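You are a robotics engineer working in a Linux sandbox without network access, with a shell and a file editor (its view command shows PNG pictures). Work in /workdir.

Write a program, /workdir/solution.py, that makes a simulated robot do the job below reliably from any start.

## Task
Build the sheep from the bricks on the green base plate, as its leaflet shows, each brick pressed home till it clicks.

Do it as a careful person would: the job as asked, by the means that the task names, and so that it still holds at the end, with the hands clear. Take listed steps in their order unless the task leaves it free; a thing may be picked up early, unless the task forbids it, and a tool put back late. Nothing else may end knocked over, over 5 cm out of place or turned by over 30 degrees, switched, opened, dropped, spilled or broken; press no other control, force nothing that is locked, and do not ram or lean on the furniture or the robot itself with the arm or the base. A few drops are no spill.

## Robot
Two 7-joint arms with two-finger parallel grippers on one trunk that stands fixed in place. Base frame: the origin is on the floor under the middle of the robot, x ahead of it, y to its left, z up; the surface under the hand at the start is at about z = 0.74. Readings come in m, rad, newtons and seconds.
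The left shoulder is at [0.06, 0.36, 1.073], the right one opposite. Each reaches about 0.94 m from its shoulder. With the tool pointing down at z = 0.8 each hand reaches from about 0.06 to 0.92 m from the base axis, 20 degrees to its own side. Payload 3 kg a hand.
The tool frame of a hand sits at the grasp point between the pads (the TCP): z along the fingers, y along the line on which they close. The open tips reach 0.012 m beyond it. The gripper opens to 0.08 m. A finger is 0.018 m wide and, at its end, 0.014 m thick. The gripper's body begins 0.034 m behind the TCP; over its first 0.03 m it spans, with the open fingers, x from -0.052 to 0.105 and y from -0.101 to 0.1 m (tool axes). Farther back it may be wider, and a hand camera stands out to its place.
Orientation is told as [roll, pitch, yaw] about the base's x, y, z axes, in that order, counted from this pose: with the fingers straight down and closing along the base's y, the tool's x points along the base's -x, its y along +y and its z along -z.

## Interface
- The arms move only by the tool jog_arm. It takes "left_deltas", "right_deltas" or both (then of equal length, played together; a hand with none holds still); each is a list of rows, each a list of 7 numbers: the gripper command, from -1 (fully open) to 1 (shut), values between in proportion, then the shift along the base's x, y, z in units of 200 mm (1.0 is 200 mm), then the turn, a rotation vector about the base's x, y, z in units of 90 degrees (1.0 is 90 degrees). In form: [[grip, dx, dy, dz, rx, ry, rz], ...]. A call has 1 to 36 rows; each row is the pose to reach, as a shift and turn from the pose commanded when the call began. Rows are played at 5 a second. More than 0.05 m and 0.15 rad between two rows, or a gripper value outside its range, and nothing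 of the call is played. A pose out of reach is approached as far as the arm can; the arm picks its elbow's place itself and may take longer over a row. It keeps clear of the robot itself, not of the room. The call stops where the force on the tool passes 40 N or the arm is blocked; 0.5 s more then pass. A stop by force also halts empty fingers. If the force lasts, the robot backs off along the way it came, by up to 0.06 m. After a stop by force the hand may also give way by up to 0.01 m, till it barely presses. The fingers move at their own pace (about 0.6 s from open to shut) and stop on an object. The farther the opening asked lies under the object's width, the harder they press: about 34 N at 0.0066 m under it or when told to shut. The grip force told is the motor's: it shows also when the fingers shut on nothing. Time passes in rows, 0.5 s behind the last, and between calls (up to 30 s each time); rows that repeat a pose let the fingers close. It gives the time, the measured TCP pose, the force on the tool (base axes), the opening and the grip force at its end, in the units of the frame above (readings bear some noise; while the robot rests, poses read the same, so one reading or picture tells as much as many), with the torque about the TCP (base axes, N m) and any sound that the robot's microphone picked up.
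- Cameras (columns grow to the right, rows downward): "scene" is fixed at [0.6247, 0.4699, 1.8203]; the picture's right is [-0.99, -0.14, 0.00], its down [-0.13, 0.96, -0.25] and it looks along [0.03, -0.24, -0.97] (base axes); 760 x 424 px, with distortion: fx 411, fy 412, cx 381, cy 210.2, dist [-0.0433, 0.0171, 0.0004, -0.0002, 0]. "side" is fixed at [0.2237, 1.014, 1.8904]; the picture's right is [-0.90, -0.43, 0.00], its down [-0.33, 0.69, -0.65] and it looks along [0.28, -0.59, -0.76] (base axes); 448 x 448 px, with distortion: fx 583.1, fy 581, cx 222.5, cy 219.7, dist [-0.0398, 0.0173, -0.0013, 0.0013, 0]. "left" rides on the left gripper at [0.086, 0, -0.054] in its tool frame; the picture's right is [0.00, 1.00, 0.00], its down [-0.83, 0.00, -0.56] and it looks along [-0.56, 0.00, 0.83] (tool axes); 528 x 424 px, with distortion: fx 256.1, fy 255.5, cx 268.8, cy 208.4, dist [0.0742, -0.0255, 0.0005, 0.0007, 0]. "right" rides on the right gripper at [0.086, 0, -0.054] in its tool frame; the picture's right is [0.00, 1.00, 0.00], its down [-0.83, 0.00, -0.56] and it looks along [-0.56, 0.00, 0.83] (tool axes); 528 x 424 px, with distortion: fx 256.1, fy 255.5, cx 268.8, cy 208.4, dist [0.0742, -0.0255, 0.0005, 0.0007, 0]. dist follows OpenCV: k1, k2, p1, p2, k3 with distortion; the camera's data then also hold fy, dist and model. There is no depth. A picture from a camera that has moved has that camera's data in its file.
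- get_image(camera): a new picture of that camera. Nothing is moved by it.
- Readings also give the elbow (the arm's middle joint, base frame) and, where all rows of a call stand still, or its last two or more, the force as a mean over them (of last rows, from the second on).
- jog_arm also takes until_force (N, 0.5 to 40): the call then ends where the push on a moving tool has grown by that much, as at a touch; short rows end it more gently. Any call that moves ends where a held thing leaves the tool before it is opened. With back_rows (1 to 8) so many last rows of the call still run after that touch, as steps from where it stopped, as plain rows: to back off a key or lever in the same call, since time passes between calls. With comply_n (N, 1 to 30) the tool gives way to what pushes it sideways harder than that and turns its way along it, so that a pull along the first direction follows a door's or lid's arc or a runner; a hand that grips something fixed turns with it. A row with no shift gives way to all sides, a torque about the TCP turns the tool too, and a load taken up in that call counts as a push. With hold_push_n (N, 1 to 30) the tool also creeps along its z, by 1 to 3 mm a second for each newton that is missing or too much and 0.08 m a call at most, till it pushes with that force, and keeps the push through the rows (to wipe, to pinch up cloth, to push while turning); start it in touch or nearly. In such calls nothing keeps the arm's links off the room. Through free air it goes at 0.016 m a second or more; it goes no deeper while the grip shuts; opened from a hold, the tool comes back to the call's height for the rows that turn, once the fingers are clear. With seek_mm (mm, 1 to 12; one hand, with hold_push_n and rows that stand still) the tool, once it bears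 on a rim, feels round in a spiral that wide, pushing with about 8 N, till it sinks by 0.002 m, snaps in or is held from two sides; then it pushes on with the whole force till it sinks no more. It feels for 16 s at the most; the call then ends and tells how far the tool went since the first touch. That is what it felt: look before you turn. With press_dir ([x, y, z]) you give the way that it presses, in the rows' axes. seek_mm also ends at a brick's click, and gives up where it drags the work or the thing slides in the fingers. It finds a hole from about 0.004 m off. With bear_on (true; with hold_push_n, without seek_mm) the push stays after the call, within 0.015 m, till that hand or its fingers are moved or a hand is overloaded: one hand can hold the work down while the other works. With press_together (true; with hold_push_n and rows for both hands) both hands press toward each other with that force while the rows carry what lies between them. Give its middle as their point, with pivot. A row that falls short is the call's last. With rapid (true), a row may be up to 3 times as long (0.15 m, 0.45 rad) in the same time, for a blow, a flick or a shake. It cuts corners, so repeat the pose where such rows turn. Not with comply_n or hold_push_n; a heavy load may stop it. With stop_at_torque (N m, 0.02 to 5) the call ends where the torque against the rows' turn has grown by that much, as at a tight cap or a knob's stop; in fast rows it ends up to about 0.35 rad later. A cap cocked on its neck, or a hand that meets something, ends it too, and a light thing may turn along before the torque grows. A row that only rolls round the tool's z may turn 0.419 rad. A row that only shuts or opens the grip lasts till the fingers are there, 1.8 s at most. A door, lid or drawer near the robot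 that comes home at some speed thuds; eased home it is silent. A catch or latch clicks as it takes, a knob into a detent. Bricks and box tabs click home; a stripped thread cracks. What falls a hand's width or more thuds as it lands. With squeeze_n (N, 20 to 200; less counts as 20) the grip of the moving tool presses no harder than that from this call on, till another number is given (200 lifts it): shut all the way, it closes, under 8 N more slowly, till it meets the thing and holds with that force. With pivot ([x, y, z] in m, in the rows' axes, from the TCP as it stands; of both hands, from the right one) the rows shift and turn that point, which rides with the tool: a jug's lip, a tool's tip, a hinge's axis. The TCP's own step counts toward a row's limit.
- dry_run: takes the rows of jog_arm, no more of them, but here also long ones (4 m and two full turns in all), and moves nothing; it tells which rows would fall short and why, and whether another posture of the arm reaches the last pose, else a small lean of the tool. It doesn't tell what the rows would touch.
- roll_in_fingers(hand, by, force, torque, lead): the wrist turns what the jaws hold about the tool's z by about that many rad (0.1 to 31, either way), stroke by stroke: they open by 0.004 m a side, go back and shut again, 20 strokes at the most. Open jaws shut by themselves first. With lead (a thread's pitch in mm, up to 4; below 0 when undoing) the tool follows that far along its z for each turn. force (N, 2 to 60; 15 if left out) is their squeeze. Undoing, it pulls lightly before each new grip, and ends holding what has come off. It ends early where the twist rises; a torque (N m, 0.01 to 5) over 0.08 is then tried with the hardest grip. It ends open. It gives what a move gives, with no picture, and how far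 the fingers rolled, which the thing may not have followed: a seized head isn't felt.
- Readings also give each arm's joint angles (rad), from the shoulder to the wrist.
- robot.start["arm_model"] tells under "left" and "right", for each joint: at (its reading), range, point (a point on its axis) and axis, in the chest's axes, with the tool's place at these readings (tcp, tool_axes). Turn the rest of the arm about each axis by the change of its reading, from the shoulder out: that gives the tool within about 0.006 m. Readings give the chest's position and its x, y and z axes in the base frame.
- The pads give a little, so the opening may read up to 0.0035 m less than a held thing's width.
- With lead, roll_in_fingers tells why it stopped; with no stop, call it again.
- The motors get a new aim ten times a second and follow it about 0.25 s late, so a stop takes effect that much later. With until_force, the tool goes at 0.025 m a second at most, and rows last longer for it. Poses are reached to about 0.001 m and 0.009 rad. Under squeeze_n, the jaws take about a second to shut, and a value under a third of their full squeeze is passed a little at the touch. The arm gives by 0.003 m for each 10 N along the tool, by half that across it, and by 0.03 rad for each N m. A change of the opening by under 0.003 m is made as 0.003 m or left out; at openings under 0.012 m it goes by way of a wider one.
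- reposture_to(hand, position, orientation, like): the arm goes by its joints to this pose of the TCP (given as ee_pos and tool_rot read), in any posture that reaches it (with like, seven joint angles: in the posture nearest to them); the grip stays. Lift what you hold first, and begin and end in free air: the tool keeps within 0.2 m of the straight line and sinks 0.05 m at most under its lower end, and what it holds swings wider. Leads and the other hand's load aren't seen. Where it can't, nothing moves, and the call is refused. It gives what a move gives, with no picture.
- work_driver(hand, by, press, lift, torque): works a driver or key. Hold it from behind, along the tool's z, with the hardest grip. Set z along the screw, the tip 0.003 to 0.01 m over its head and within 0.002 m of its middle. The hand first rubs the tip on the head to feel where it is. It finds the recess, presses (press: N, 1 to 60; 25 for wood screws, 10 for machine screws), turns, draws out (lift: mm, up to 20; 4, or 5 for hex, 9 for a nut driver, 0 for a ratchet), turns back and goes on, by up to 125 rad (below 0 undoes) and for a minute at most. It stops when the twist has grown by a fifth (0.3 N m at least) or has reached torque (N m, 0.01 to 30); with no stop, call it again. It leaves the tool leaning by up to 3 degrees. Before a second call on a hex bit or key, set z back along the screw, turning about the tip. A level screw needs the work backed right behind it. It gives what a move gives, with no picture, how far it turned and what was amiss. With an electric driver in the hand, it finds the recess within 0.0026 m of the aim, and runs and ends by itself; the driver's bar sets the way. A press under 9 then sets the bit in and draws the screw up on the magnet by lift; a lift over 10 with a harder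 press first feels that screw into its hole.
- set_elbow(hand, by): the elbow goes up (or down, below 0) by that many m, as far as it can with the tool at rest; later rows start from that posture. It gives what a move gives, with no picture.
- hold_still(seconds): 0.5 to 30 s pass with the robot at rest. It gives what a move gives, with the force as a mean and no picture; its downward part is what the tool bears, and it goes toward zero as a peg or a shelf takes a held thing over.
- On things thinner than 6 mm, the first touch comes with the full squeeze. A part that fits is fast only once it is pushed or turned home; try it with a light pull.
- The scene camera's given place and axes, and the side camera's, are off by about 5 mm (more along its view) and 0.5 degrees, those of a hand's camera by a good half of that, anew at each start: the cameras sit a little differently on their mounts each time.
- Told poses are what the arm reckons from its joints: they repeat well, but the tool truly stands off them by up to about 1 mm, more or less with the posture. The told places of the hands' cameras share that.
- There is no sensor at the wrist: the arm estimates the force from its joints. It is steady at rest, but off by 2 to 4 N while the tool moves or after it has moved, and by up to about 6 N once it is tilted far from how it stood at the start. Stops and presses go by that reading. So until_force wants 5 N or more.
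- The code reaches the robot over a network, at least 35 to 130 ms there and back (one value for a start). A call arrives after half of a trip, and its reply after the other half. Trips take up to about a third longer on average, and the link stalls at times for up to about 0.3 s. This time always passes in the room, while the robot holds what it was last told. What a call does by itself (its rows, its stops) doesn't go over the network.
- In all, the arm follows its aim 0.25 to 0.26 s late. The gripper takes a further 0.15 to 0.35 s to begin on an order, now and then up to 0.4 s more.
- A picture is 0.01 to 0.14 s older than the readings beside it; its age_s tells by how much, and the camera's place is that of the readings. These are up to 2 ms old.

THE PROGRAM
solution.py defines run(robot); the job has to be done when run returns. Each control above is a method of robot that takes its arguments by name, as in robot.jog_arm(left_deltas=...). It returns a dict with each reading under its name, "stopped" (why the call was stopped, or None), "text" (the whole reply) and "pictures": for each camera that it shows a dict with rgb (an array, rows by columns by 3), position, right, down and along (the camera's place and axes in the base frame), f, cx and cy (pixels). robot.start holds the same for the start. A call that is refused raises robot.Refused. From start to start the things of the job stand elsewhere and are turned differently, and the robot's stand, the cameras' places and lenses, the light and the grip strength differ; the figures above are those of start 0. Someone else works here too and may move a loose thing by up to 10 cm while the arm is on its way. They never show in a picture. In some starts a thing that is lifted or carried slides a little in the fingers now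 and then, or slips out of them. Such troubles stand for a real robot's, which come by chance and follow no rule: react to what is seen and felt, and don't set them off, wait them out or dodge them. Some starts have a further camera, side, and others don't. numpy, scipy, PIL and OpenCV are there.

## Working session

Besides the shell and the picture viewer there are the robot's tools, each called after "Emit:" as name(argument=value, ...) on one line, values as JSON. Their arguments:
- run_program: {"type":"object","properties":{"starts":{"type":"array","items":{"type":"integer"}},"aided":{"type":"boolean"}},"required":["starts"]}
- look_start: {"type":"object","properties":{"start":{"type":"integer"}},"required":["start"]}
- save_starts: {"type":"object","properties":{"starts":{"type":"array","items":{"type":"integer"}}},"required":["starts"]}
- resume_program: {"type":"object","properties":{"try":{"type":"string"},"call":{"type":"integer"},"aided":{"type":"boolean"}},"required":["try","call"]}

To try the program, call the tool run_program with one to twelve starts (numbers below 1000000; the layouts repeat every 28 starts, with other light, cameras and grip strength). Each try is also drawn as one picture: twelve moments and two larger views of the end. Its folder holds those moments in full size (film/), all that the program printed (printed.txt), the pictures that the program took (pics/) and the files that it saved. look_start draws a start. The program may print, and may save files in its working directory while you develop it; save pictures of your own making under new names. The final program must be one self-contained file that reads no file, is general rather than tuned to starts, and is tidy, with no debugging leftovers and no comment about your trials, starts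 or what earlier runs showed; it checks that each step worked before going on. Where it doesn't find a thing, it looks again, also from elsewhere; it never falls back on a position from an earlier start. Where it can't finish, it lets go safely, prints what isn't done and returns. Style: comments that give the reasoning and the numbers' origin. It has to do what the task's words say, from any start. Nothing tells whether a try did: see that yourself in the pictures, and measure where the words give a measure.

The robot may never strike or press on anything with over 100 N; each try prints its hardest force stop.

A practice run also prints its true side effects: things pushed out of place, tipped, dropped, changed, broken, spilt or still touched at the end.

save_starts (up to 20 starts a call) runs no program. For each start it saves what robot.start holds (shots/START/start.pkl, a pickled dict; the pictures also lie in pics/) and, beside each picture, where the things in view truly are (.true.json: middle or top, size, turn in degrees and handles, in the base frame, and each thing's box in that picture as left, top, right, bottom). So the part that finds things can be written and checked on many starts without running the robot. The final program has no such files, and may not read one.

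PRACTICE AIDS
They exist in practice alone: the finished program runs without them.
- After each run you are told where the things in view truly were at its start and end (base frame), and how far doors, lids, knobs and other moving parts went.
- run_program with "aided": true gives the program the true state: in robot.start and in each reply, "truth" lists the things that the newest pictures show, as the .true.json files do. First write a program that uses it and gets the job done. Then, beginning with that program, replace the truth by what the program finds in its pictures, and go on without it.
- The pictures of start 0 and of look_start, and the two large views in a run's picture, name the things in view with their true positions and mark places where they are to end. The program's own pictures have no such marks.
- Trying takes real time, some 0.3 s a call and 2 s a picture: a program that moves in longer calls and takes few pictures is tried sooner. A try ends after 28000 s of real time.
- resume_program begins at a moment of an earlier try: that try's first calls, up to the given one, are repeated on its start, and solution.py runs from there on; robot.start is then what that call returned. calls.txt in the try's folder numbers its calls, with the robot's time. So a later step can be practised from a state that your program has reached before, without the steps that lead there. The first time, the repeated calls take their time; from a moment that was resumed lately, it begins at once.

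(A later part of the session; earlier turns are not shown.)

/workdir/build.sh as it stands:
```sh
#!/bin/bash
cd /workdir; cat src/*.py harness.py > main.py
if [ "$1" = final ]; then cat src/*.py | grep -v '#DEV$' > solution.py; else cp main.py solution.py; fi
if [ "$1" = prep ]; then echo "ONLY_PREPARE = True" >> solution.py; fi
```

```bash
cd /workdir && cat src/g_job.py harness.py
```

```text
# ----------------------------------------------------------------------------
# The job
# ----------------------------------------------------------------------------

HIGH = TABLE + 0.31  # from here the fingertips pass over the cards, 0.27 m high
TRIES = 8            # for each brick
# Where a brick won't go on, it is tried again this far off, in mm along the tool's
# x and y. Studs catch it within 0.8 mm, and the camera errs mostly along x.
SEARCH = [(0, 0), (1, 0), (-1, 0), (0, 1), (0, -1), (2, 0), (-2, 0), (1, 1), (-1, -1), (1, -1), (-1, 1)]


def fit_held(view, hand):
    """The held brick's pose in the tool's frame as a picture shows it, or None."""
    shape = hand.load.shape
    # Counted about the grasp point, in the tool's axes.
    model = shape.model.moved(hand.held)
    spread = [0.0015, 0.0004, 0.0006, 0.004, 0.012, 0.06 if shape.form == "round" else 0.004]
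    pose, quality = fit_in_space(view, model, view.tool, spread)
    # It may have slid or swivelled between the pads.
    slides = [view.tool @ frame((x, 0, z), (0, pitch, 0)) for x, z, pitch in itertools.product(
        steps_within(0.008, 0.0007), steps_within(0.008, 0.0007), steps_within(0.3, 0.03))]
    other, other_quality = fit_in_space(
        view, model, best_pose(view, view.edges_of(model, view.tool), np.array(slides)), np.multiply(spread, 2))
    trace('held', round(quality, 2), six(inverse(view.tool) @ pose), 'wide', round(other_quality, 2), six(inverse(view.tool) @ other))  #DEV
    if other_quality > quality + 0.05:
        pose, quality = other, other_quality
    return inverse(view.tool) @ pose @ hand.held if quality > 0.35 else None


class Job:
    def __init__(self, robot):
        # The hand that does the building comes first.
        self.hands = [Hand(robot, "left"), Hand(robot, "right")]
        self.active, self.table = self.hands[0], Table()

    @property
    def builder(self):
        return self.hands[0]

    # -- Getting about -------------------------------------------------------

    def go(self, hand, goal):
        """Rise, cross over everything, and come down to a pose."""
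        way = route(hand, self.table, goal)
        if way[0, 2] > hand.aim[2] + 0.001:
            hand.move(way[0], 0.02)
        hand.play(way[1:])
        if way[-1, 2] > goal[2] + 0.0001:
            hand.move(goal, 0.02)

    def rest(self, hand):
        """Put a hand high up at its own side, out of the other's way."""
        pose = hand.from_polar([0.42, 0.55 * np.sign(hand.shoulder[1]), HIGH, 0, 0])
        if np.linalg.norm(pose[:3] - hand.pose[:3]) > 0.01:
            self.go(hand, pose)

    def travel(self, hand, goal):
        self.rest(self.hands[1 - self.hands.index(hand)])
        self.active = hand
        self.go(hand, goal)
        if hand.load:
            hand.check_grip()

    # -- Looking round -------------------------------------------------------

    def look_from(self, hand, pose):
        self.travel(hand, pose)
        view = hand.look()
        self.table.absorb(view)
        trace_table(self.table)  #DEV
        return view

    def look_at(self, spot, distance):
        within_sight = np.linalg.norm((spot - self.active.shoulder)[:2]) < 0.95
        hand = self.active if within_sight or self.active.load else min(
            self.hands, key=lambda hand: np.linalg.norm(spot - hand.shoulder))
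        return self.look_from(hand, vantage(hand, self.table, np.array([*spot[:2], TABLE]), distance))

    def survey(self, nearer=0.0):
        """Views of the whole table, by turns straight down and a little ahead."""
        for row, y in enumerate((-0.27, 0.66, 0.36, 0.06)):
            hand = min(self.hands, key=lambda hand: abs(y - hand.shoulder[1]))
            if hand is self.active or not self.active.load:
                for x, tilt in ((0.58, 0.6), (0.68, 0.26))[::1 if row % 2 else -1]:
                    yield self.look_from(hand, np.array([x - nearer, y * (1 - nearer), HIGH, 0, tilt]))

    def inspect(self, distance):
        """Look closer at each brick that was seen from farther off than this allows."""
        visited = []
        while far := [brick for brick in self.table.bricks if brick.distance > 1.35 * distance
                      and all(np.linalg.norm(brick.place - place) > 0.02 for place in visited)]:
            brick = max(far, key=lambda brick: brick.place[1])
            visited.append(brick.place)
            group = [other.place for other in far if np.linalg.norm(other.place - brick.place) < 0.7 * distance]
            self.look_at(np.mean(group, axis=0), distance)
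            brick.doubtful = True

    def locate_plate(self):
        table = self.table
        if table.plate is not None:
            for distance in (0.3, 0.4):
                if table.seek_plate(self.look_at(table.plate[:3, 3], distance)):
                    return
        if not any(table.seek_plate(view) for nearer in (0, 0.1) for view in self.survey(nearer)):
            raise Snag("the base plate can't be found")

    def loose(self, step):
        """The loose bricks of a step's kind; if none is known, it is looked for."""
        def known():
            return [brick for brick in self.table.bricks if brick.kind == step.kind and not brick.doubtful]

        if not known():
            self.inspect(0.22)
        if not known():
            any(known() for nearer in (0.1, 0) for _ in self.survey(nearer))
        if not known():
            # It may have been taken for another.
            self.inspect(0.15)
        if not known():
            raise Snag(f"no {step.name} can be found")
        return sorted(known(), key=lambda brick: np.linalg.norm(brick.place - self.table.plate[:3, 3]))

    def prepare(self):
        """Find everything, and choose and calibrate the hand that builds."""
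        table = self.table
        list(self.survey())
        self.locate_plate()
        self.hands.sort(key=lambda hand: np.linalg.norm(table.plate[:3, 3] - hand.shoulder))
        self.inspect(0.22)
        hand = self.builder
        poses = [pose_of(table.plate @ tool_frame([0, 0, 0.075, yaw, 0])) for yaw in (0, np.pi)]
        self.travel(hand, min(poses, key=lambda pose: abs(hand.polar(pose)[3])))
        view = hand.look()
        plate, quality = fit_on_table(view, BASE.model, table.plate)
        if quality < GOOD_FIT:
            raise Snag("the base plate isn't where it was")
        before = hand.mount  #DEV
        hand.mount, table.plate = level_mount(view, hand.opening, plate), plate
        trace('levelled', round(quality, 2), six(hand.mount @ inverse(before)))  #DEV

    # -- Picking up and laying down ------------------------------------------

    def among_others(self, brick):
        return self.table.obstacles(bricks=[other for other in self.table.bricks if other is not brick])

    def direct_grasp(self, brick, step):
        return first_possible(direct_grasps(self.builder, self.table, brick, step), self.among_others(brick))

    def fetching_grasp(self, brick, _step):
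        return first_possible(fetching_grasps(self.hands, brick), self.among_others(brick))

    def pick(self, brick, step, choose):
        """Pick a brick up by the grasp that choose gives for it."""
        table, grasp = self.table, choose(brick, step)
        for _ in range(3):
            hand = grasp.hand
            trace('pick', step.name, hand.side, grasp.pose.round(3), 'opening', grasp.opening)  #DEV
            hand.asked_opening = FULL_OPENING
            view = self.look_from(hand, grasp.pose + HOVER * UP)
            brick = next((new for new in table.bricks if new.kind == brick.kind and new.overlaps(brick)), brick)
            pose, quality = fit_on_table(view, brick.shape.model, brick.pose)
            trace('hover', round(quality, 2), brick in table.bricks)  #DEV
            if brick not in table.bricks or quality < GOOD_FIT:
                brick.doubtful = True
                raise Snag(f"the {step.name} isn't where it was")
            table.bricks.remove(brick)
            brick = Brick(brick.kind, pose, np.linalg.norm(brick.place - view.eye))
            table.bricks.append(brick)
            grasp = choose(brick, step)
            if not grasp:
                raise Snag(f"there is no room to grasp the {step.name}")
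            if grasp.hand is hand and (np.abs(grasp.pose + HOVER * UP - hand.pose) < [0.012] * 3 + [0.2] * 2).all():
                break
        else:
            raise Snag(f"no grasp will do for the {step.name}")
        hand.move(grasp.pose + 0.035 * UP)
        hand.set_opening(grasp.opening)
        hand.move(grasp.pose + 0.008 * UP, 0.005, until_force=12)
        hand.creep(grasp.pose, until_force=12)
        table.bricks.remove(brick)
        hand.set_opening(0)
        trace_hand(hand, 'shut')  #DEV
        # It still lies flat on the table, which makes this the surest sight of it.
        squared = hand.tool @ grasp.held
        swing = wrap(yaw_of(squared) - yaw_of(brick.pose))
        pose, quality = fit_on_table(hand.look(), brick.shape.model,
                                     flat(*squared[:2, 3], TABLE, yaw_of(squared) - swing / 2),
                                     0.005, 0.05 + abs(swing) / 2)
        trace('gripped', round(quality, 2), six(inverse(hand.tool) @ pose @ inverse(grasp.held)))  #DEV
        if quality < 0.35 or not grasp.width - 0.004 < hand.opening < grasp.opening - 0.005:
            hand.set_opening(grasp.opening)
            raise Snag(f"the jaws missed the {step.name}")
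        hand.load, hand.held = step, inverse(hand.tool) @ pose
        return hand

    def lay_down(self, hand):
        """Lay the held brick on a free spot, from where it can go onto its seat."""
        step, place = hand.load, resting_place(hand, self.builder, self.table)
        if place is None:
            raise Snag(f"there is no room to lay the {step.name} down")
        trace('lay down', place[:2, 3].round(3))  #DEV
        self.travel(hand, pose_bringing(hand.held, place) + HOVER * UP)
        held = fit_held(hand.look(), hand)
        hand.held = hand.held if held is None else held
        pose = pose_bringing(hand.held, place)
        hand.move(pose + 0.01 * UP, 0.01)
        hand.lower(pose)
        trace_hand(hand, 'laid')  #DEV
        hand.release()
        self.table.bricks.append(Brick(step.kind, place, 0.25))

    def make_room(self, step):
        """Move the bricks that the growing sheep would shut in, while they can be got at."""
        table = self.table
        for brick in list(table.bricks):
            last = next((later for later in SHEEP[:table.built:-1] if later.kind == brick.kind), None)
            if last and not brick.doubtful and np.linalg.norm(brick.place - table.plate[:3, 3]) < 0.25:
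                grasps = direct_grasps(self.builder, table, brick, last)
                if not first_possible(grasps, table.obstacles(SHEEP.index(last), [])):
                    if brick in table.bricks and self.fetching_grasp(brick, last):
                        self.lay_down(self.pick(brick, last, self.fetching_grasp))

    def take(self, step):
        """Get a brick for this step into the builder's hand. One that lies out of reach or
        hemmed in is first moved, or else its nearest neighbour is."""
        for _ in range(4):
            bricks = self.loose(step)
            for brick in bricks:
                if self.direct_grasp(brick, step):
                    return self.pick(brick, step, self.direct_grasp)
            near = [other for other in self.table.bricks if np.linalg.norm(other.place - bricks[0].place) < 0.12]
            for brick in bricks + sorted(near, key=lambda other: np.linalg.norm(other.place - bricks[0].place)):
                use = next((later for later in SHEEP[self.table.built:] if later.kind == brick.kind), None)
                if use and self.fetching_grasp(brick, use):
                    self.lay_down(self.pick(brick, use, self.fetching_grasp))
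                    break
            else:
                break
        raise Snag(f"the {step.name} can't be got at")

    # -- Building ------------------------------------------------------------

    def sight_seat(self, step):
        """From one picture, the builder's pose that would have its brick home."""
        hand, table = self.builder, self.table
        hand.check_grip()
        view = hand.look()
        held = fit_held(view, hand)
        if held is None:
            raise Snag(f"the {step.name} doesn't sit right in the fingers")
        blockers, model = [step.shape.hull.moved(view.tool @ held)], BUILT[table.built]
        plate, quality = fit_on_table(view, model, table.plate, 0.006, 0.05, blockers)
        if quality < GOOD_FIT:
            raise Snag("the base plate isn't where it was")
        table.plate, table.heading = plate, yaw_of(plate)
        plate, q6 = fit_in_space(view, model, plate, [0.002, 0.002, 0.0005, 0.003, 0.003, 0.02], blockers)
        trace('sight', round(quality, 2), round(q6, 2), 'z', round(1000 * (plate[2, 3] - TABLE), 2), 'rel', six(inverse(plate @ step.seat) @ view.tool @ held), truth_rel(step))  #DEV
        seat = plate @ step.seat
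        # A swivel of under 0.025 rad can't be told from noise, and the studs even it out.
        if np.linalg.norm(rotvec(held @ inverse(hand.held))) > 0.025:
            hand.held = held
        held[:3, :3] = hand.held[:3, :3]
        return pose_bringing(held, flat(*seat[:3, 3], yaw_of(seat)))

    def press(self, step, home):
        """Press the brick down from just over its studs; tells whether it clicked home."""
        hand = self.builder
        # Each stud takes about 2.8 N, and the arm stops by itself at 40 N.
        limit = min(10 + 3 * len(step.studs_under(BUILT[self.table.built].studs)), 33)
        hand.sounds, unloaded = [], hand.force
        hand.creep(home + 0.002 * UP)
        trace_hand(hand, 'touch', home)  #DEV
        outward = np.array([*(home[:2] - hand.shoulder[:2]) / hand.polar(home)[0], 0, 0, 0])
        for _ in range(12):
            force = hand.force - unloaded
            height = hand.pose[2] - home[2]
            if force[2] > limit or (hand.sounds and height < 0.0005) or (force[2] > 12 and height > 0.0035):
                break
            # The arm gives 0.4 mm a newton, and bulges outward as it does; so it is drawn
            # in by as much, and yields to what still pushes it sideways.
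            depth = np.clip(0.0004 * (limit + 1 - force[2]), 0.001, 0.003)
            hand.move(hand.aim - depth * (UP + 0.3 * outward) + 0.0002 * np.array([*force[:2], 0, 0, 0]))
            trace_hand(hand, 'press', home)  #DEV
        return "click" in hand.sounds and hand.pose[2] - home[2] < 0.0012

    def seat(self, step):
        hand, table = self.builder, self.table
        top = BUILT[table.built].studs[:, 2].max() + STUD_HEIGHT
        above = (max(top - step.seat[2, 3], STUD_HEIGHT) + 0.014) * UP
        self.travel(hand, pose_bringing(hand.held, table.plate @ step.seat) + above)
        home = self.sight_seat(step)
        # It passes its neighbour 2 mm off, and closes up only just over the studs.
        aside = np.array([*(0.002 * table.plate[:3, :3] @ step.aside), 0, 0])
        hand.move(home + aside + above - 0.004 * UP)
        for x, y in SEARCH:
            hand.move(home + aside + 0.012 * UP, 0.005, until_force=12)
            hand.creep(home + aside + 0.009 * UP)
            home = self.sight_seat(step)
            offset = np.array([*(flat(0, 0, 0, home[3])[:3, :3] @ (0.001 * x, 0.001 * y, 0)), 0, 0])
            hand.creep(home + offset + 0.0068 * UP)
            hand.creep(home + offset + 0.0052 * UP)
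            trace_hand(hand, f'over {x},{y}', home)  #DEV
            clicked = self.press(step, home + offset)
            hand.move(hand.pose + 0.0003 * UP)
            trace_hand(hand, 'eased', home)  #DEV
            self.sight_seat(step)  #DEV
            if clicked:
                break
        else:
            raise Snag(f"the {step.name} won't go onto its studs")
        hand.release()
        table.built += 1
        hand.move(hand.aim + 0.04 * UP, 0.01)
        self.confirm(step)

    def confirm(self, step):
        """See that the brick has stayed on its seat."""
        table, view = self.table, self.builder.look()
        plate, quality = fit_on_table(view, BUILT[table.built], table.plate, 0.006, 0.05)
        if quality > GOOD_FIT:
            table.plate = plate
        pose, own = fit_in_space(view, step.shape.model, table.plate @ step.seat, [0.001] * 3 + [0.01] * 3, table.sheep(table.built - 1)[1:])
        trace('confirm', round(quality, 2), round(own, 2), six(inverse(table.plate @ step.seat) @ pose), truth_rel(step))  #DEV

    def recover(self):
        """After a snag: free the hand, see what has changed, and lay down what it holds."""
        hand = self.active
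        spot = hand.pose[:3]
        if hand.load and hand.opening < 0.005:
            hand.load = None
        if not hand.load:
            hand.set_opening(FULL_OPENING if hand.opening < 0.005 else hand.asked_opening)
        self.look_at(spot, 0.3)
        self.locate_plate()
        if hand.load:
            self.lay_down(hand)

    def persist(self, action, *arguments):
        """Do something, starting afresh after each snag."""
        for attempt in range(TRIES):
            try:
                if attempt:
                    self.recover()
                return action(*arguments)
            except Snag as snag:
                print(f"Snag: {snag}")
                trace('SNAG', snag)  #DEV
        raise Snag("too many snags in a row")

    def add(self, step):
        if self.table.built == SHEEP.index(step):
            trace('=====', self.table.built, step.name)  #DEV
            self.make_room(step)
            self.take(step)
            self.seat(step)

    def leave(self):
        """Let go of anything held, and take both hands away."""
        for hand in (self.active, *self.hands):
            if hand.load:
                self.lay_down(hand)
            self.rest(hand)


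def run(robot):
    job = Job(robot)
    try:
        job.persist(job.prepare)
        for step in SHEEP:
            job.persist(job.add, step)
        print("The sheep is built.")
    except Snag as snag:
        print(f"Giving up ({snag}). Not built in:", ", ".join(step.name for step in SHEEP[job.table.built:]))
    job.leave()


# ======== dev harness (never in the final file) ========
import pickle, time, traceback
np.set_printoptions(suppress=True, linewidth=250, precision=4)
LOG = None; SPY = None; JOB = None
def trace(*a):
    if LOG: print(f'[{SPY.ncall} v{SPY.npic}]', *a, file=LOG, flush=True)
def six(t): return ' '.join(f'{v*1000:.2f}' for v in t[:3,3])+' | '+' '.join(f'{v*1000:.0f}' for v in rotvec(t))
def trace_hand(h, tag, home=None):
    trace(tag, 'off', ((h.pose-h.aim)*1000).round(1), 'to home', None if home is None else ((h.pose-h.unwound(home))*1000).round(2), 'F', h.force, 'o', h.opening, h.sounds)
def trace_table(t):
    bad=[]
    if SPY and SPY.truth:
        for b in t.bricks:
            x=min(SPY.truth,key=lambda x:np.linalg.norm(x['centre'][:2]-b.place[:2]))
            d=np.linalg.norm(x['centre'][:2]-b.place[:2])
            if d<0.03 and (kind_of(x['name'])!=b.kind or d>0.004): bad.append((b.kind,kind_of(x['name']),float(round(d,3)),float(round(b.distance,2))))
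    trace('table', len(t.bricks), 'far', sum(b.distance>0.3 for b in t.bricks), 'doubt', sum(b.doubtful for b in t.bricks), 'plate', None if t.plate is None else t.plate[:2,3].round(3), bad or '')
def truth_rel(step):
    if not SPY.truth: return ''
    p=[x for x in SPY.truth if 'base plate' in x['name']]; b=[x for x in SPY.truth if kind_of(x['name'])==step.kind]
    if not p or not b: return ''
    P=flat(*p[0]['centre'][:2],TABLE,JOB.table.heading+wrap(np.radians(p[0]['yaw'])-JOB.table.heading,np.pi)); s=(P@step.seat)
    x=min(b,key=lambda x:np.linalg.norm(x['centre']-s[:3,3])); r=apply(inverse(s),x['centre'])-(0,0,(step.shape.height+0.004)/2)
    return f"TRUE {(r*1000).round(0)} tilt {x['tilt']}"
class Spy:
    def __init__(s, robot):
        s.robot, s.start, s.Refused = robot, robot.start, robot.Refused
        s.truth = robot.start.get('truth'); s.npic = 0; s.ncall = 0
    def __getattr__(s, name):
        def call(**kw):
            r = getattr(s.robot, name)(**kw); s.ncall += 1
            if name == 'get_image':
                s.npic += 1; s.truth = r.get('truth')
                pickle.dump(dict(pic=r['pictures'][kw['camera']], truth=r.get('truth'), **getattr(s, 'meta', {})), open(f'v{s.npic:03d}.pkl', 'wb'))
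            if name != 'get_image':
                for h in ('left','right'):
                    if h+'_deltas' in kw or kw.get('hand')==h: print(s.ncall,name[:3],h[0],r[h+'_ee_pos'],r[h+'_tool_rot'],r[h+'_joint angles'],r[h+'_elbow'],file=JLOG,flush=True)
            if r.get('stopped') or r.get('heard'): trace('reply', r.get('stopped'), r.get('heard'))
            return r
        return call
_look = Hand.look
def look(s):
    s.robot.meta = dict(tool=s.tool, mount=s.mount, opening=s.opening, side=s.side, held=s.held, load=SHEEP.index(s.load) if s.load else None, plate=JOB.table.plate, built=JOB.table.built)
    return _look(s)
Hand.look = look
_init = Job.__init__
def init(s, robot):
    global JOB; JOB = s; _init(s, robot)
Job.__init__ = init
_prepare = Job.prepare
def prepare(s):
    _prepare(s); t=s.table
    pickle.dump(dict(clear=t.clear,heights=t.heights,plate=t.plate,bricks=[(b.kind,b.pose,b.distance,b.doubtful) for b in t.bricks]),open('table.pkl','wb'))
    if ONLY_PREPARE: raise KeyboardInterrupt
Job.prepare = prepare
NAMES={'two-by-two brick':'2x2 brick','two-by-three brick':'2x3 brick','two-by-four brick':'2x4 brick','one-by-two brick':'1x2 brick','two-by-two sloped brick':'slope','round brick':'round brick','two-by-two building plate':'2x2 plate','two-by-four building plate':'2x4 plate','two-by-six building plate':'2x6 plate','one-by-four building plate':'1x4 plate','base plate':'10x6 base plate'}
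def kind_of(n):
    c,r=n.split(' ',1); return (c,NAMES.get(r))
ONLY_PREPARE = False
_run = run
def run(robot):
    global LOG, SPY, JLOG; JLOG=open('joints.txt','w'); LOG = open('log.txt','w'); SPY = Spy(robot); t0=time.time()
    try: _run(SPY)
    except KeyboardInterrupt: pass
    except Exception: trace(traceback.format_exc()); print(traceback.format_exc()[-300:])
    trace('END', JOB.table.built, 'real', round(time.time()-t0), 'cpu', round(time.process_time()))
```

```bash
cd /workdir && ./build.sh && python -c "import ast;ast.parse(open('solution.py').read())" && ls runs | tail -5
```

```text
011_start1
011_start19
011_start22
011_start7
012_start7
```

Emit:
run_program(starts=[0,2], aided=true)

```text
start 0: the program ran to its end; ended at 107 s after 56 calls; force stops 0; side effects: none; picture: runs/013_start0/film.png
truly, at the start (base frame, m): green base plate middle [0.678, 0.313, 0.745], turned 41.0 degrees; black two-by-two brick middle [0.625, 0.576, 0.752], turned 101.0 degrees; black two-by-two brick middle [0.467, -0.011, 0.752], turned 179.0 degrees; white two-by-six building plate middle [0.744, -0.069, 0.745], turned -66.0 degrees; white two-by-four brick middle [0.832, 0.516, 0.752], turned 71.0 degrees; white two-by-four brick middle [0.605, 0.495, 0.752], turned 12.0 degrees; white two-by-four brick middle [0.513, 0.304, 0.752], turned 99.0 degrees; white two-by-two sloped brick middle [0.503, 0.465, 0.752], turned 66.0 degrees; white two-by-two brick middle [0.443, 0.182, 0.752], turned 150.0 degrees; white two-by-four building plate middle [0.447, 0.384, 0.745], turned 86.0 degrees; red two-by-two building plate middle [0.562, 0.003, 0.745], turned -78.0 degrees; black two-by-three brick middle [0.525, 0.201, 0.752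], turned -9.0 degrees; black one-by-four building plate middle [0.716, 0.491, 0.745], turned 132.0 degrees; black two-by-two sloped brick middle [0.511, 0.119, 0.752], turned 79.0 degrees; white one-by-two brick middle [0.402, 0.419, 0.752], turned -93.0 degrees; yellow round brick middle [0.547, -0.132, 0.752], turned -100.0 degrees
truly, at the end (base frame, m): green base plate middle [0.678, 0.313, 0.745], turned 41.0 degrees; black two-by-two brick middle [0.625, 0.576, 0.752], turned 101.0 degrees; black two-by-two brick middle [0.467, -0.011, 0.752], turned 179.0 degrees; white two-by-six building plate middle [0.744, -0.069, 0.745], turned -66.0 degrees; white two-by-four brick middle [0.832, 0.516, 0.752], turned 71.0 degrees; white two-by-four brick middle [0.605, 0.495, 0.752], turned 12.0 degrees; white two-by-four brick middle [0.513, 0.304, 0.752], turned 99.0 degrees; white two-by-two sloped brick middle [0.503, 0.465, 0.752], turned 66.0 degrees; white two-by-two brick middle [0.443, 0.182, 0.752], turned 150.0 degrees; white two-by-four building plate middle [0.447, 0.384, 0.745], turned 86.0 degrees; red two-by-two building plate middle [0.562, 0.003, 0.745], turned -78.0 degrees; black two-by-three brick middle [0.525, 0.201, 0.752], turned -9.0 degrees; black one-by-four building plate middle [0.716, 0.491, 0.745], turned 132.0 degrees; black two-by-two sloped brick middle [0.511, 0.119, 0.752], turned 79.0 degrees; white one-by-two brick middle [0.402, 0.419, 0.752], turned -93.0 degrees; yellow round brick middle [0.547, -0.132, 0.752], turned -100.0 degrees
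Snag: there is no way to get there
Snag: the left arm stopped: left hand out of reach, approached as far as the arm can
Snag: the left arm stopped: left hand out of reach, approached as far as the arm can
Snag: the left arm stopped: left hand out of reach, approached as far as the arm can
Snag: the left arm stopped: left hand out of reach, approached as far as the arm can
Snag: the left arm stopped: left hand out of reach, approached as far as the arm can
Snag: the left arm stopped: left hand out of reach, approached as far as the arm can
Snag: the left arm stopped: left hand out of reach, approached as far as the arm can
Giving up (too many snags in a row). Not built in: black 2x2 brick, black 2x2 brick, white 2x6 plate, white 2x4 brick, white 2x4 brick, white slope, white 2x4 brick, white 2x2 brick, white 2x4 plate, red 2x2 plate, black 2x3 brick, black 1x4 plate, black slope, white 1x2 brick, yellow round brick

start 2: the program ran to its end; ended at 199 s after 116 calls; force stops 0; side effects: none; picture: runs/013_start2/film.png
truly, at the start (base frame, m): green base plate middle [0.523, 0.299, 0.745], turned 95.0 degrees; black two-by-two brick middle [0.63, 0.326, 0.752], turned 13.0 degrees; black two-by-two brick middle [0.52, 0.07, 0.752], turned -26.0 degrees; white two-by-six building plate middle [0.773, -0.08, 0.745], turned -128.0 degrees; white two-by-four brick middle [0.363, 0.345, 0.752], turned -122.0 degrees; white two-by-four brick middle [0.734, 0.375, 0.752], turned 28.0 degrees; white two-by-four brick middle [0.65, 0.247, 0.752], turned -171.0 degrees; white two-by-two sloped brick middle [0.643, 0.409, 0.752], turned -74.0 degrees; white two-by-two brick middle [0.74, 0.148, 0.752], turned 28.0 degrees; white two-by-four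 building plate middle [0.594, 0.546, 0.745], turned -57.0 degrees; red two-by-two building plate middle [0.546, -0.032, 0.745], turned -151.0 degrees; black two-by-three brick middle [0.75, 0.266, 0.752], turned -125.0 degrees; black one-by-four building plate middle [0.636, 0.641, 0.745], turned 69.0 degrees; black two-by-two sloped brick middle [0.633, 0.19, 0.752], turned -60.0 degrees; white one-by-two brick middle [0.476, 0.552, 0.752], turned -169.0 degrees; yellow round brick middle [0.553, 0.166, 0.752], turned 160.0 degrees
truly, at the end (base frame, m): green base plate middle [0.718, 0.671, 0.745], turned -86.0 degrees; black two-by-two brick middle [0.72, 0.639, 0.758], turned 94.0 degrees; black two-by-two brick middle [0.52, 0.07, 0.752], turned -26.0 degrees; white two-by-six building plate middle [0.773, -0.08, 0.745], turned -128.0 degrees; white two-by-four brick middle [0.363, 0.345, 0.752], turned -122.0 degrees; white two-by-four brick middle [0.734, 0.375, 0.752], turned 28.0 degrees; white two-by-four brick middle [0.65, 0.247, 0.752], turned -171.0 degrees; white two-by-two sloped brick middle [0.643, 0.409, 0.752], turned -74.0 degrees; white two-by-two brick middle [0.74, 0.148, 0.752], turned 28.0 degrees; white two-by-four building plate middle [0.594, 0.546, 0.745], turned -57.0 degrees; red two-by-two building plate middle [0.546, -0.032, 0.745], turned -151.0 degrees; black two-by-three brick middle [0.72, 0.3, 0.752], turned 175.0 degrees; black one-by-four building plate middle [0.636, 0.641, 0.745], turned 69.0 degrees; black two-by-two sloped brick middle [0.633, 0.19, 0.752], turned -60.0 degrees; white one-by-two brick middle [0.476, 0.552, 0.752], turned -169.0 degrees; yellow round brick middle [0.553, 0.166, 0.752], turned 160.0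 degrees
Snag: the black 2x2 brick doesn't sit right in the fingers
Snag: the left arm stopped: left hand out of reach, approached as far as the arm can
Snag: the left arm stopped: left hand out of reach, approached as far as the arm can
Snag: the left arm stopped: left hand out of reach, approached as far as the arm can
Snag: the left arm stopped: left hand out of reach, approached as far as the arm can
Snag: the left arm stopped: left hand out of reach, approached as far as the arm can
Snag: the left arm stopped: left hand out of reach, approached as far as the arm can
Snag: the left arm stopped: left hand out of reach, approached as far as the arm can
Giving up (too many snags in a row). Not built in: black 2x2 brick, black 2x2 brick, white 2x6 plate, white 2x4 brick, white 2x4 brick, white slope, white 2x4 brick, white 2x2 brick, white 2x4 plate, red 2x2 plate, black 2x3 brick, black 1x4 plate, black slope, white 1x2 brick, yellow round brick
```

```bash
cd /workdir && cat runs/013_start0/log.txt | cut -c1-220; cat runs/013_start0/joints.txt | cut -c1-230
```

```text
[3 v1] table 7 far 7 doubt 0 plate None 
[5 v2] table 10 far 10 doubt 0 plate None 
[9 v3] table 15 far 15 doubt 0 plate None 
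[11 v4] table 17 far 17 doubt 0 plate None 
[13 v5] table 20 far 20 doubt 0 plate [0.677 0.313] [(('white', 'slope'), ('black', 'slope'), 0.001, 0.46)]
[15 v6] table 21 far 21 doubt 0 plate [0.677 0.313] 
[17 v7] table 20 far 20 doubt 0 plate [0.677 0.313] 
[19 v8] table 20 far 20 doubt 0 plate [0.677 0.313] 
[21 v9] table 20 far 20 doubt 0 plate [0.677 0.313] 
[23 v10] table 20 far 17 doubt 0 plate [0.677 0.313] 
[26 v11] table 20 far 16 doubt 0 plate [0.677 0.313] 
[26 v11] SNAG there is no way to get there
[29 v12] table 20 far 17 doubt 0 plate [0.677 0.313] 
[31 v13] table 20 far 17 doubt 0 plate [0.677 0.313] 
[36 v14] table 20 far 17 doubt 0 plate [0.678 0.313] 
[38 v15] table 21 far 18 doubt 0 plate [0.678 0.313] 
[42 v16] table 22 far 19 doubt 0 plate [0.678 0.313] 
[43 v16] SNAG the left arm stopped: left hand out of reach, approached as far as the arm can
[45 v16] SNAG the left arm stopped: left hand out of reach, approached as far as the arm can
[47 v16] SNAG the left arm stopped: left hand out of reach, approached as far as the arm can
[49 v16] SNAG the left arm stopped: left hand out of reach, approached as far as the arm can
[51 v16] SNAG the left arm stopped: left hand out of reach, approached as far as the arm can
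[53 v16] SNAG the left arm stopped: left hand out of reach, approached as far as the arm can
[55 v16] SNAG the left arm stopped: left hand out of reach, approached as far as the arm can
[56 v16] END 0 real 130 cpu 20
1 jog l [0.4178, 0.5799, 1.0495] [-0.004, 0.0, -0.232] [-0.227, -0.379, -0.311, 2.508, -0.133, 1.002, -0.677] [0.0121, 0.375, 1.3959]
2 jog r [0.6797, -0.27, 1.0501] [0.003, 0.258, 0.0] [0.161, 0.422, -0.035, 1.499, 0.049, 1.477, 0.115] [0.2632, -0.3299, 1.3269]
4 jog r [0.5802, -0.2704, 1.0503] [-0.004, 0.595, -0.003] [0.157, 0.342, -0.021, 1.625, 0.082, 1.765, 0.127] [0.2419, -0.333, 1.343]
6 jog r [0.4304, -0.5577, 1.0502] [0.0, 0.002, -1.224] [-0.281, -0.37, -0.201, 2.51, -0.084, 0.997, 0.801] [0.018, -0.365, 1.397]
7 jog r [0.4182, -0.5797, 1.0502] [0.0, 0.002, -1.332] [-0.321, -0.37, -0.218, 2.508, -0.093, 0.998, 0.855] [0.0171, -0.3651, 1.397]
8 jog l [0.5804, 0.66, 1.0503] [0.003, 0.597, 0.005] [-0.251, 0.565, -0.25, 1.312, -0.145, 1.806, -0.492] [0.284, 0.4391, 1.297]
10 jog l [0.6795, 0.6595, 1.0498] [-0.002, 0.262, 0.001] [-0.293, 0.667, -0.195, 1.129, 0.007, 1.592, -0.463] [0.3031, 0.4499, 1.2711]
12 jog l [0.6799, 0.3597, 1.05] [0.0, 0.26, 0.001] [0.038, 0.403, -0.047, 1.531, 0.017, 1.47, -0.01] [0.2601, 0.3561, 1.3309]
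14 jog l [0.5803, 0.3597, 1.0505] [-0.003, 0.598, -0.002] [0.038, 0.325, -0.045, 1.651, 0.012, 1.765, -0.01] [0.2389, 0.3569, 1.346]
16 jog l [0.5796, 0.0602, 1.0496] [-0.004, 0.6, -0.002] [0.323, 0.559, 0.152, 1.312, 0.187, 1.813, 0.468] [0.2812, 0.273, 1.2981]
18 jog l [0.6801, 0.06, 1.0504] [0.0, 0.26, 0.002] [0.353, 0.661, 0.105, 1.126, 0.047, 1.592, 0.44] [0.3002, 0.2631, 1.2719]
20 jog l [0.6858, 0.3134, 0.9497] [0.0, 0.44, -0.073] [0.065, 0.648, 0.012, 1.393, -0.005, 1.541, 0.005] [0.3159, 0.3419, 1.275]
22 jog l [0.6678, 0.5276, 0.8714] [-0.003, 0.44, 0.265] [-0.187, 0.756, -0.11, 1.424, 0.073, 1.407, -0.045] [0.3301, 0.4202, 1.247]
24 jog l [0.674, 0.5016, 0.8716] [-0.002, 0.436, -1.637] [-0.161, 0.497, 0.003, 1.946, -0.681, 0.719, -1.269] [0.28, 0.3949, 1.3109]
25 jog l [0.8108, 0.5114, 0.8709] [0.003, 0.435, -2.941] [-0.602, 0.829, 0.449, 1.593, -0.689, 0.407, -2.71] [0.314, 0.491, 1.232]
27 jog l [0.8109, 0.5112, 0.871] [0.003, 0.436, -2.939] [-0.6, 0.829, 0.447, 1.595, -0.691, 0.407, -2.709] [0.314, 0.491, 1.232]
28 jog l [0.8031, 0.5094, 0.9507] [0.003, 0.436, -2.939] [-0.674, 0.682, 0.545, 1.653, -0.611, 0.508, -2.765] [0.2851, 0.485, 1.2741]
30 jog l [0.6685, 0.3125, 0.9506] [-0.002, 0.44, 3.068] [-0.682, 0.309, 0.71, 2.251, -0.644, 0.257, -2.662] [0.2149, 0.4158, 1.3552]
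32 jog l [0.4741, 0.4329, 1.0502] [0.0, -0.002, -2.024] [-1.121, -0.571, 0.878, 2.484, 0.487, 1.1, -2.588] [0.0619, 0.2188, 1.367]
33 jog l [0.4183, 0.5796, 1.0497] [-0.004, -0.002, -0.237] [-1.665, -0.703, 1.011, 2.468, 0.637, 1.182, -1.295] [0.146, 0.1971, 1.343]
34 jog r [0.6121, -0.2799, 1.0497] [0.0, 0.173, -0.004] [0.14, 0.148, -0.002, 1.904, 0.026, 1.262, 0.131] [0.187, -0.342, 1.3728]
35 jog r [0.6802, -0.2694, 1.0497] [0.002, 0.26, -0.003] [0.133, 0.426, 0.0, 1.496, 0.037, 1.478, 0.127] [0.264, -0.333, 1.3269]
37 jog r [0.5804, -0.2694, 1.0498] [-0.002, 0.6, 0.002] [0.127, 0.346, 0.014, 1.621, 0.075, 1.768, 0.133] [0.243, -0.3351, 1.3419]
39 jog r [0.4305, -0.5577, 1.0502] [0.0, 0.002, -1.227] [-0.272, -0.368, -0.209, 2.51, -0.087, 0.997, 0.806] [0.018, -0.3663, 1.3971]
40 jog r [0.4187, -0.5788, 1.0501] [0.0, 0.0, -1.335] [-0.314, -0.37, -0.225, 2.508, -0.096, 0.998, 0.864] [0.017, -0.3651, 1.3969]
41 jog l [0.5797, 0.6603, 1.0496] [0.002, 0.602, 0.003] [-2.845, -0.899, 1.969, 1.297, 0.374, 1.861, -0.845] [0.3381, 0.3537, 1.245]
43 jog l [0.6623, 0.6505, 1.0501] [0.002, 0.335, 0.002] [-2.855, -1.189, 1.625, 1.103, 0.942, 1.915, -0.888] [0.366, 0.356, 1.187]
44 jog l [0.6623, 0.6508, 1.0502] [0.003, 0.333, 0.004] [-2.854, -1.189, 1.623, 1.103, 0.944, 1.913, -0.888] [0.366, 0.355, 1.1869]
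45 jog l [0.6624, 0.6497, 1.0503] [0.004, 0.333, 0.012] [-2.854, -1.189, 1.623, 1.103, 0.944, 1.915, -0.878] [0.366, 0.355, 1.1869]
46 jog l [0.6626, 0.6492, 1.0502] [-0.005, 0.333, 0.009] [-2.859, -1.185, 1.628, 1.1, 0.948, 1.92, -0.878] [0.366, 0.357, 1.187]
47 jog l [0.6624, 0.649, 1.0499] [-0.005, 0.333, 0.009] [-2.857, -1.206, 1.599, 1.098, 0.977, 1.934, -0.887] [0.367, 0.356, 1.1829]
48 jog l [0.6624, 0.649, 1.0499] [0.003, 0.333, 0.012] [-2.852, -1.21, 1.595, 1.103, 0.974, 1.929, -0.887] [0.367, 0.3541, 1.1831]
49 jog l [0.6627, 0.6476, 1.0499] [0.004, 0.333, 0.047] [-2.857, -1.23, 1.566, 1.094, 1.011, 1.955, -0.857] [0.3691, 0.3562, 1.179]
50 jog l [0.6627, 0.6476, 1.0499] [0.004, 0.335, 0.047] [-2.857, -1.203, 1.604, 1.096, 0.972, 1.936, -0.846] [0.367, 0.3561, 1.1841]
51 jog l [0.6627, 0.6476, 1.05] [0.004, 0.335, 0.047] [-2.857, -1.203, 1.604, 1.096, 0.972, 1.936, -0.846] [0.367, 0.3561, 1.1841]
52 jog l [0.6627, 0.6471, 1.0501] [-0.005, 0.333, 0.043] [-2.861, -1.199, 1.609, 1.093, 0.976, 1.941, -0.848] [0.3668, 0.357, 1.1849]
53 jog l [0.6628, 0.6462, 1.0502] [-0.005, 0.334, 0.052] [-2.861, -1.21, 1.593, 1.091, 0.993, 1.951, -0.843] [0.3667, 0.3571, 1.1829]
54 jog l [0.6629, 0.6461, 1.0501] [0.004, 0.335, 0.056] [-2.855, -1.213, 1.588, 1.096, 0.99, 1.946, -0.841] [0.3679, 0.355, 1.182]
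55 jog l [0.6628, 0.646, 1.0502] [0.003, 0.324, 0.082] [-2.854, -1.21, 1.588, 1.105, 0.998, 1.944, -0.819] [0.3669, 0.3551, 1.1831]
56 jog l [0.418, 0.5795, 1.0493] [0.003, 0.007, -0.232] [-2.002, -1.213, 1.148, 2.414, 1.018, 1.562, -1.581] [0.2471, 0.133, 1.216]
```

```bash
cd /workdir && cat runs/013_start2/log.txt | cut -c1-220; awk 'NR%2==0' runs/013_start2/joints.txt | cut -c1-230
```

```text
[3 v1] table 4 far 4 doubt 0 plate None 
[5 v2] table 7 far 7 doubt 0 plate None 
[9 v3] table 13 far 13 doubt 0 plate None 
[11 v4] table 14 far 14 doubt 0 plate None 
[13 v5] table 19 far 19 doubt 0 plate None [(('black', 'slope'), ('black', '2x2 brick'), 0.0, 0.39)]
[15 v6] table 19 far 19 doubt 0 plate [0.524 0.298] [(('black', 'slope'), ('black', '2x2 brick'), 0.002, 0.42)]
[17 v7] table 19 far 19 doubt 0 plate [0.524 0.298] [(('black', 'slope'), ('black', '2x2 brick'), 0.001, 0.41)]
[19 v8] table 19 far 19 doubt 0 plate [0.524 0.298] [(('black', 'slope'), ('black', '2x2 brick'), 0.002, 0.47)]
[21 v9] table 19 far 19 doubt 0 plate [0.524 0.298] 
[23 v10] table 18 far 15 doubt 0 plate [0.523 0.299] [(('white', '1x2 brick'), ('white', 'slope'), 0.007, 0.28)]
[25 v11] table 18 far 15 doubt 0 plate [0.523 0.299] 
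[27 v12] table 19 far 11 doubt 0 plate [0.523 0.299] 
[29 v13] table 19 far 10 doubt 0 plate [0.523 0.299] 
[32 v14] table 18 far 8 doubt 0 plate [0.523 0.299] 
[34 v15] table 18 far 6 doubt 0 plate [0.523 0.299] 
[36 v16] table 18 far 5 doubt 0 plate [0.523 0.299] 
[39 v17] table 18 far 4 doubt 0 plate [0.523 0.299] 
[41 v18] table 18 far 4 doubt 0 plate [0.523 0.299] 
[43 v19] table 18 far 4 doubt 1 plate [0.523 0.299] 
[45 v20] table 18 far 4 doubt 2 plate [0.523 0.299] 
[47 v21] table 18 far 4 doubt 3 plate [0.523 0.299] 
[51 v22] levelled 0.61 0.00 -0.01 0.43 | 3 0 -2
[51 v22] ===== 0 black 2x2 brick
[51 v22] pick black 2x3 brick left [ 0.749  0.267  0.758 -0.611  0.   ] opening 0.055
[53 v23] table 18 far 4 doubt 4 plate [0.523 0.299] 
[53 v23] hover 0.66 True
[58 v23] shut off [-0.3  0.4  0.2 -0.5 -0. ] to home None F [0.2 1.3 0.9] o 0.047 []
[59 v24] gripped 0.61 -0.85 -0.07 0.70 | 0 0 -4
[59 v24] lay down [0.72 0.3 ]
[62 v25] held 0.61 0.20 -0.03 -0.16 | 1 3 0 wide 0.6 0.47 -0.03 -0.45 | 3 -9 1
[64 v25] laid off [ 0.2 -0.7  0.2 -0.   2. ] to home None F [0.1 2.8 2.7] o 0.0469 []
[65 v25] pick black 2x2 brick left [ 0.629  0.326  0.758 -1.336 -0.   ] opening 0.039
[68 v26] table 18 far 4 doubt 4 plate [0.523 0.299] 
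[68 v26] hover 0.67 True
[73 v26] shut off [-0.   0.2 -0.6  1.1  2. ] to home None F [0.2 2.6 0.1] o 0.0311 []
[74 v27] gripped 0.74 -0.12 -0.12 -0.40 | 4 -4 -1577
[79 v28] held 0.45 -0.29 0.02 0.32 | 0 4 0 wide 0.45 -0.35 0.02 0.36 | 1 2 0
[79 v28] sight 0.65 0.67 z 0.19 rel -0.05 -1.17 17.19 | 5 3 1 TRUE [-0. -0. 18.] tilt 0
[83 v29] held 0.38 -0.39 0.05 0.35 | -0 5 1 wide 0.38 -0.52 0.04 0.44 | -1 3 2
[83 v29] sight 0.61 0.63 z 0.19 rel -0.28 -0.02 8.86 | 7 2 -1 TRUE [-0.  1.  9.] tilt 0
[85 v29] over 0,0 off [ 0.3 -0.4 -0.1  2.8  1. ] to home [ 0.23 -0.69  5.56  0.88  2.  ] F [ 1.5  2.7 -0.5] o 0.0311 []
[86 v29] touch off [-0.2 -0.2  0.4  3.7  3. ] to home [-0.57  0.21  2.56  0.88  2.  ] F [1.2 3.9 3.9] o 0.0311 []
[87 v29] press off [ 0.6 -0.5  3.2  3.7  6. ] to home [-0.67  0.21  2.36  0.89  5.  ] F [ 2.9  3.3 10.3] o 0.0311 []
[88 v29] reply None click
[88 v29] press off [ 1.3 -0.5  3.4  1.6  3. ] to home [-0.57  0.41 -0.44 -1.16  2.  ] F [ 0.6  3.4 10.9] o 0.0311 ['click']
[89 v29] eased off [-0.2 -0.1 -0.3  0.   0. ] to home [-0.77  0.31 -0.44 -1.16  2.  ] F [-0.2  2.5  1.2] o 0.0311 ['click']
[90 v30] held 0.32 -0.06 0.03 0.17 | -0 3 0 wide 0.31 1.26 0.18 -0.92 | -1 -32 3
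[90 v30] SNAG the black 2x2 brick doesn't sit right in the fingers
[93 v31] table 16 far 4 doubt 4 plate [0.523 0.299] 
[95 v32] table 16 far 5 doubt 4 plate [0.523 0.299] 
[97 v33] table 17 far 7 doubt 4 plate [0.523 0.299] 
[101 v34] table 17 far 7 doubt 4 plate [0.523 0.299] 
[102 v34] SNAG the left arm stopped: left hand out of reach, approached as far as the arm can
[103 v34] SNAG the left arm stopped: left hand out of reach, approached as far as the arm can
[104 v34] SNAG the left arm stopped: left hand out of reach, approached as far as the arm can
[105 v34] SNAG the left arm stopped: left hand out of reach, approached as far as the arm can
[106 v34] SNAG the left arm stopped: left hand out of reach, approached as far as the arm can
[107 v34] SNAG the left arm stopped: left hand out of reach, approached as far as the arm can
[108 v34] SNAG the left arm stopped: left hand out of reach, approached as far as the arm can
[108 v34] lay down [0.72 0.64]
[110 v35] held 0.44 0.00 -0.02 0.09 | 0 6 0 wide 0.42 1.00 0.02 -0.67 | 1 -41 -0
[112 v35] reply stopped in row 4 (left hand): the force on the tool changed by as much as was asked; the commanded pose now lies on the row's line, as far along as the tool got None
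[112 v35] laid off [0. 0. 0. 0. 0.] to home None F [ 0.5  1.1 -0.2] o 0.0311 ['click']
[116 v35] END 0 real 279 cpu 39
2 jog r [0.6799, -0.2703, 1.05] [0.003, 0.262, 0.005] [0.264, 0.429, -0.164, 1.496, 0.098, 1.484, 0.08] [0.2621, -0.3191, 1.3261]
6 jog r [0.4302, -0.5576, 1.0505] [0.004, -0.002, -1.227] [-0.147, -0.386, -0.33, 2.512, -0.145, 0.997, 0.852] [0.01, -0.3801, 1.3949]
8 jog l [0.5801, 0.6604, 1.0493] [-0.004, 0.602, 0.0] [-0.29, 0.569, -0.199, 1.304, -0.164, 1.817, -0.483] [0.284, 0.4439, 1.2961]
12 jog l [0.6797, 0.3596, 1.0497] [0.005, 0.26, 0.002] [0.003, 0.401, -0.002, 1.532, -0.003, 1.466, 0.003] [0.259, 0.36, 1.3319]
16 jog l [0.5796, 0.0603, 1.0495] [0.0, 0.6, -0.002] [0.295, 0.562, 0.19, 1.314, 0.169, 1.812, 0.478] [0.2821, 0.276, 1.2969]
20 jog l [0.5334, 0.2981, 0.9459] [0.0, 0.438, -0.127] [0.101, 0.204, 0.03, 2.1, -0.003, 1.278, 0.005] [0.2041, 0.343, 1.366]
24 jog l [0.4955, 0.5627, 0.8672] [-0.005, 0.438, 0.43] [-0.213, 0.358, -0.23, 2.122, 0.087, 1.11, -0.072] [0.2379, 0.4178, 1.3409]
28 jog l [0.3843, 0.3454, 0.8672] [0.002, 0.44, -0.049] [0.054, -0.016, -0.009, 2.66, -0.003, 0.935, -0.002] [0.1369, 0.356, 1.39]
31 jog l [0.7407, 0.1857, 0.867] [-0.004, 0.44, -1.789] [0.234, 0.763, 0.141, 1.484, -0.623, 1.056, -1.091] [0.327, 0.284, 1.2451]
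35 jog l [0.5329, -0.0502, 0.867] [-0.002, 0.435, -2.252] [0.51, 0.574, 0.333, 1.838, -0.764, 0.974, -0.941] [0.2541, 0.2209, 1.2961]
38 jog l [0.7525, -0.0685, 0.8665] [-0.002, 0.437, 2.588] [0.122, 1.031, 0.593, 1.307, -0.827, 0.572, -2.71] [0.358, 0.2769, 1.177]
42 jog l [0.6183, -0.2292, 0.8678] [0.0, 0.438, 2.33] [0.351, 1.037, 0.634, 1.319, -0.876, 0.583, -2.69] [0.3311, 0.209, 1.1759]
46 jog l [0.6261, -0.2655, 0.867] [0.002, 0.436, 2.313] [0.443, 1.152, 0.642, 1.096, -0.84, 0.67, -2.77] [0.3241, 0.18, 1.141]
49 jog l [0.5231, 0.2991, 0.841] [-0.005, 0.002, -1.489] [-0.372, 0.241, 0.466, 2.501, -0.253, 0.443, -1.176] [0.2101, 0.3791, 1.362]
52 jog l [0.7486, 0.2667, 0.8087] [0.0, 0.002, -0.614] [-0.059, 0.808, 0.229, 1.585, -0.236, 0.778, -0.346] [0.3451, 0.3579, 1.2329]
55 jog l [0.7488, 0.266, 0.7936] [0.0, 0.0, -0.606] [-0.052, 0.836, 0.22, 1.576, -0.239, 0.756, -0.333] [0.349, 0.3569, 1.2251]
57 jog l [0.749, 0.2665, 0.7591] [0.0, 0.0, -0.606] [-0.042, 0.906, 0.206, 1.548, -0.248, 0.712, -0.33] [0.359, 0.3561, 1.2041]
60 jog l [0.7493, 0.2656, 0.794] [0.0, 0.0, -0.606] [-0.051, 0.836, 0.218, 1.576, -0.236, 0.756, -0.335] [0.3491, 0.3571, 1.225]
63 jog l [0.7201, 0.3009, 0.7691] [0.0, -0.002, -1.653] [-0.26, 0.838, 0.379, 1.709, -0.447, 0.682, -1.295] [0.344, 0.4039, 1.227]
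65 jog l [0.7201, 0.3007, 0.7591] [0.0, -0.002, -1.653] [-0.253, 0.859, 0.37, 1.702, -0.456, 0.668, -1.292] [0.3481, 0.403, 1.2208]
67 jog l [0.6293, 0.3269, 0.8081] [0.002, -0.004, -1.337] [-0.326, 0.536, 0.365, 2.126, -0.361, 0.534, -1.031] [0.2849, 0.4049, 1.305]
70 jog l [0.6296, 0.3257, 0.7936] [0.002, -0.002, -1.339] [-0.311, 0.571, 0.347, 2.115, -0.38, 0.511, -1.019] [0.293, 0.405, 1.2969]
72 jog l [0.6303, 0.3261, 0.7581] [0.0, 0.005, -1.339] [-0.269, 0.654, 0.298, 2.082, -0.424, 0.464, -0.986] [0.3118, 0.405, 1.2759]
75 jog l [0.6299, 0.3257, 0.7928] [0.0, 0.005, -1.339] [-0.326, 0.579, 0.365, 2.108, -0.412, 0.524, -0.995] [0.294, 0.408, 1.2949]
77 jog l [0.5204, 0.3306, 0.7926] [-0.003, 0.007, -3.06] [-0.717, 0.461, 0.663, 2.459, -0.771, 0.408, -2.442] [0.2431, 0.453, 1.3271]
80 jog l [0.521, 0.3307, 0.7787] [-0.003, 0.007, -3.06] [-0.677, 0.499, 0.613, 2.442, -0.82, 0.391, -2.403] [0.2539, 0.4552, 1.3178]
82 jog l [0.5209, 0.331, 0.7739] [-0.003, 0.007, -3.06] [-0.667, 0.511, 0.597, 2.436, -0.838, 0.384, -2.393] [0.2571, 0.4561, 1.3148]
85 jog l [0.5212, 0.3301, 0.7706] [-0.003, 0.007, -3.059] [-0.654, 0.52, 0.585, 2.431, -0.85, 0.379, -2.381] [0.26, 0.4559, 1.3131]
87 jog l [0.5203, 0.331, 0.7674] [-0.003, 0.01, -3.059] [-0.646, 0.527, 0.571, 2.429, -0.866, 0.368, -2.37] [0.2621, 0.456, 1.311]
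89 jog l [0.5202, 0.3311, 0.7646] [0.002, 0.007, -3.061] [-0.644, 0.536, 0.567, 2.426, -0.869, 0.367, -2.372] [0.263, 0.4581, 1.309]
92 jog l [0.5098, 0.3301, 0.9458] [0.0, 0.435, 3.084] [-0.368, -0.169, 0.543, 2.793, 0.487, 0.072, -3.491] [0.09, 0.3258, 1.3959]
96 jog l [0.5284, 0.2968, 1.0453] [0.0, 0.44, 3.011] [-0.314, -0.387, 0.489, 2.662, 0.4, 0.41, -3.424] [0.022, 0.307, 1.393]
99 jog l [0.5522, 0.6445, 1.0492] [-0.003, 0.559, -0.005] [-2.681, -0.824, 1.873, 1.524, 0.372, 1.752, -0.869] [0.3178, 0.3201, 1.2701]
102 jog l [0.6634, 0.6505, 1.0493] [0.004, 0.335, 0.0] [-2.859, -1.182, 1.639, 1.096, 0.932, 1.908, -0.883] [0.3659, 0.3568, 1.1879]
104 jog l [0.6628, 0.6507, 1.0495] [0.005, 0.331, 0.026] [-2.859, -1.18, 1.637, 1.101, 0.937, 1.909, -0.86] [0.3658, 0.3572, 1.1882]
106 jog l [0.6629, 0.6498, 1.049] [0.004, 0.33, 0.049] [-2.862, -1.18, 1.641, 1.1, 0.942, 1.915, -0.836] [0.3661, 0.358, 1.188]
108 jog l [0.6638, 0.6474, 1.0492] [0.005, 0.325, 0.08] [-2.859, -1.176, 1.641, 1.101, 0.949, 1.918, -0.805] [0.365, 0.3569, 1.1891]
111 jog l [0.7196, 0.6394, 0.7683] [0.0, 0.0, 0.078] [-2.772, -1.461, 1.92, 1.358, 1.382, 1.257, -0.86] [0.384, 0.318, 1.0789]
113 jog l [0.7199, 0.64, 0.7643] [0.0, 0.002, 0.078] [-2.777, -1.468, 1.925, 1.351, 1.384, 1.253, -0.859] [0.384, 0.319, 1.0771]
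115 jog l [0.4239, 0.5708, 1.0493] [-0.003, 0.0, -0.185] [-1.909, -1.072, 1.141, 2.426, 0.935, 1.454, -1.449] [0.2169, 0.1391, 1.2539]
```

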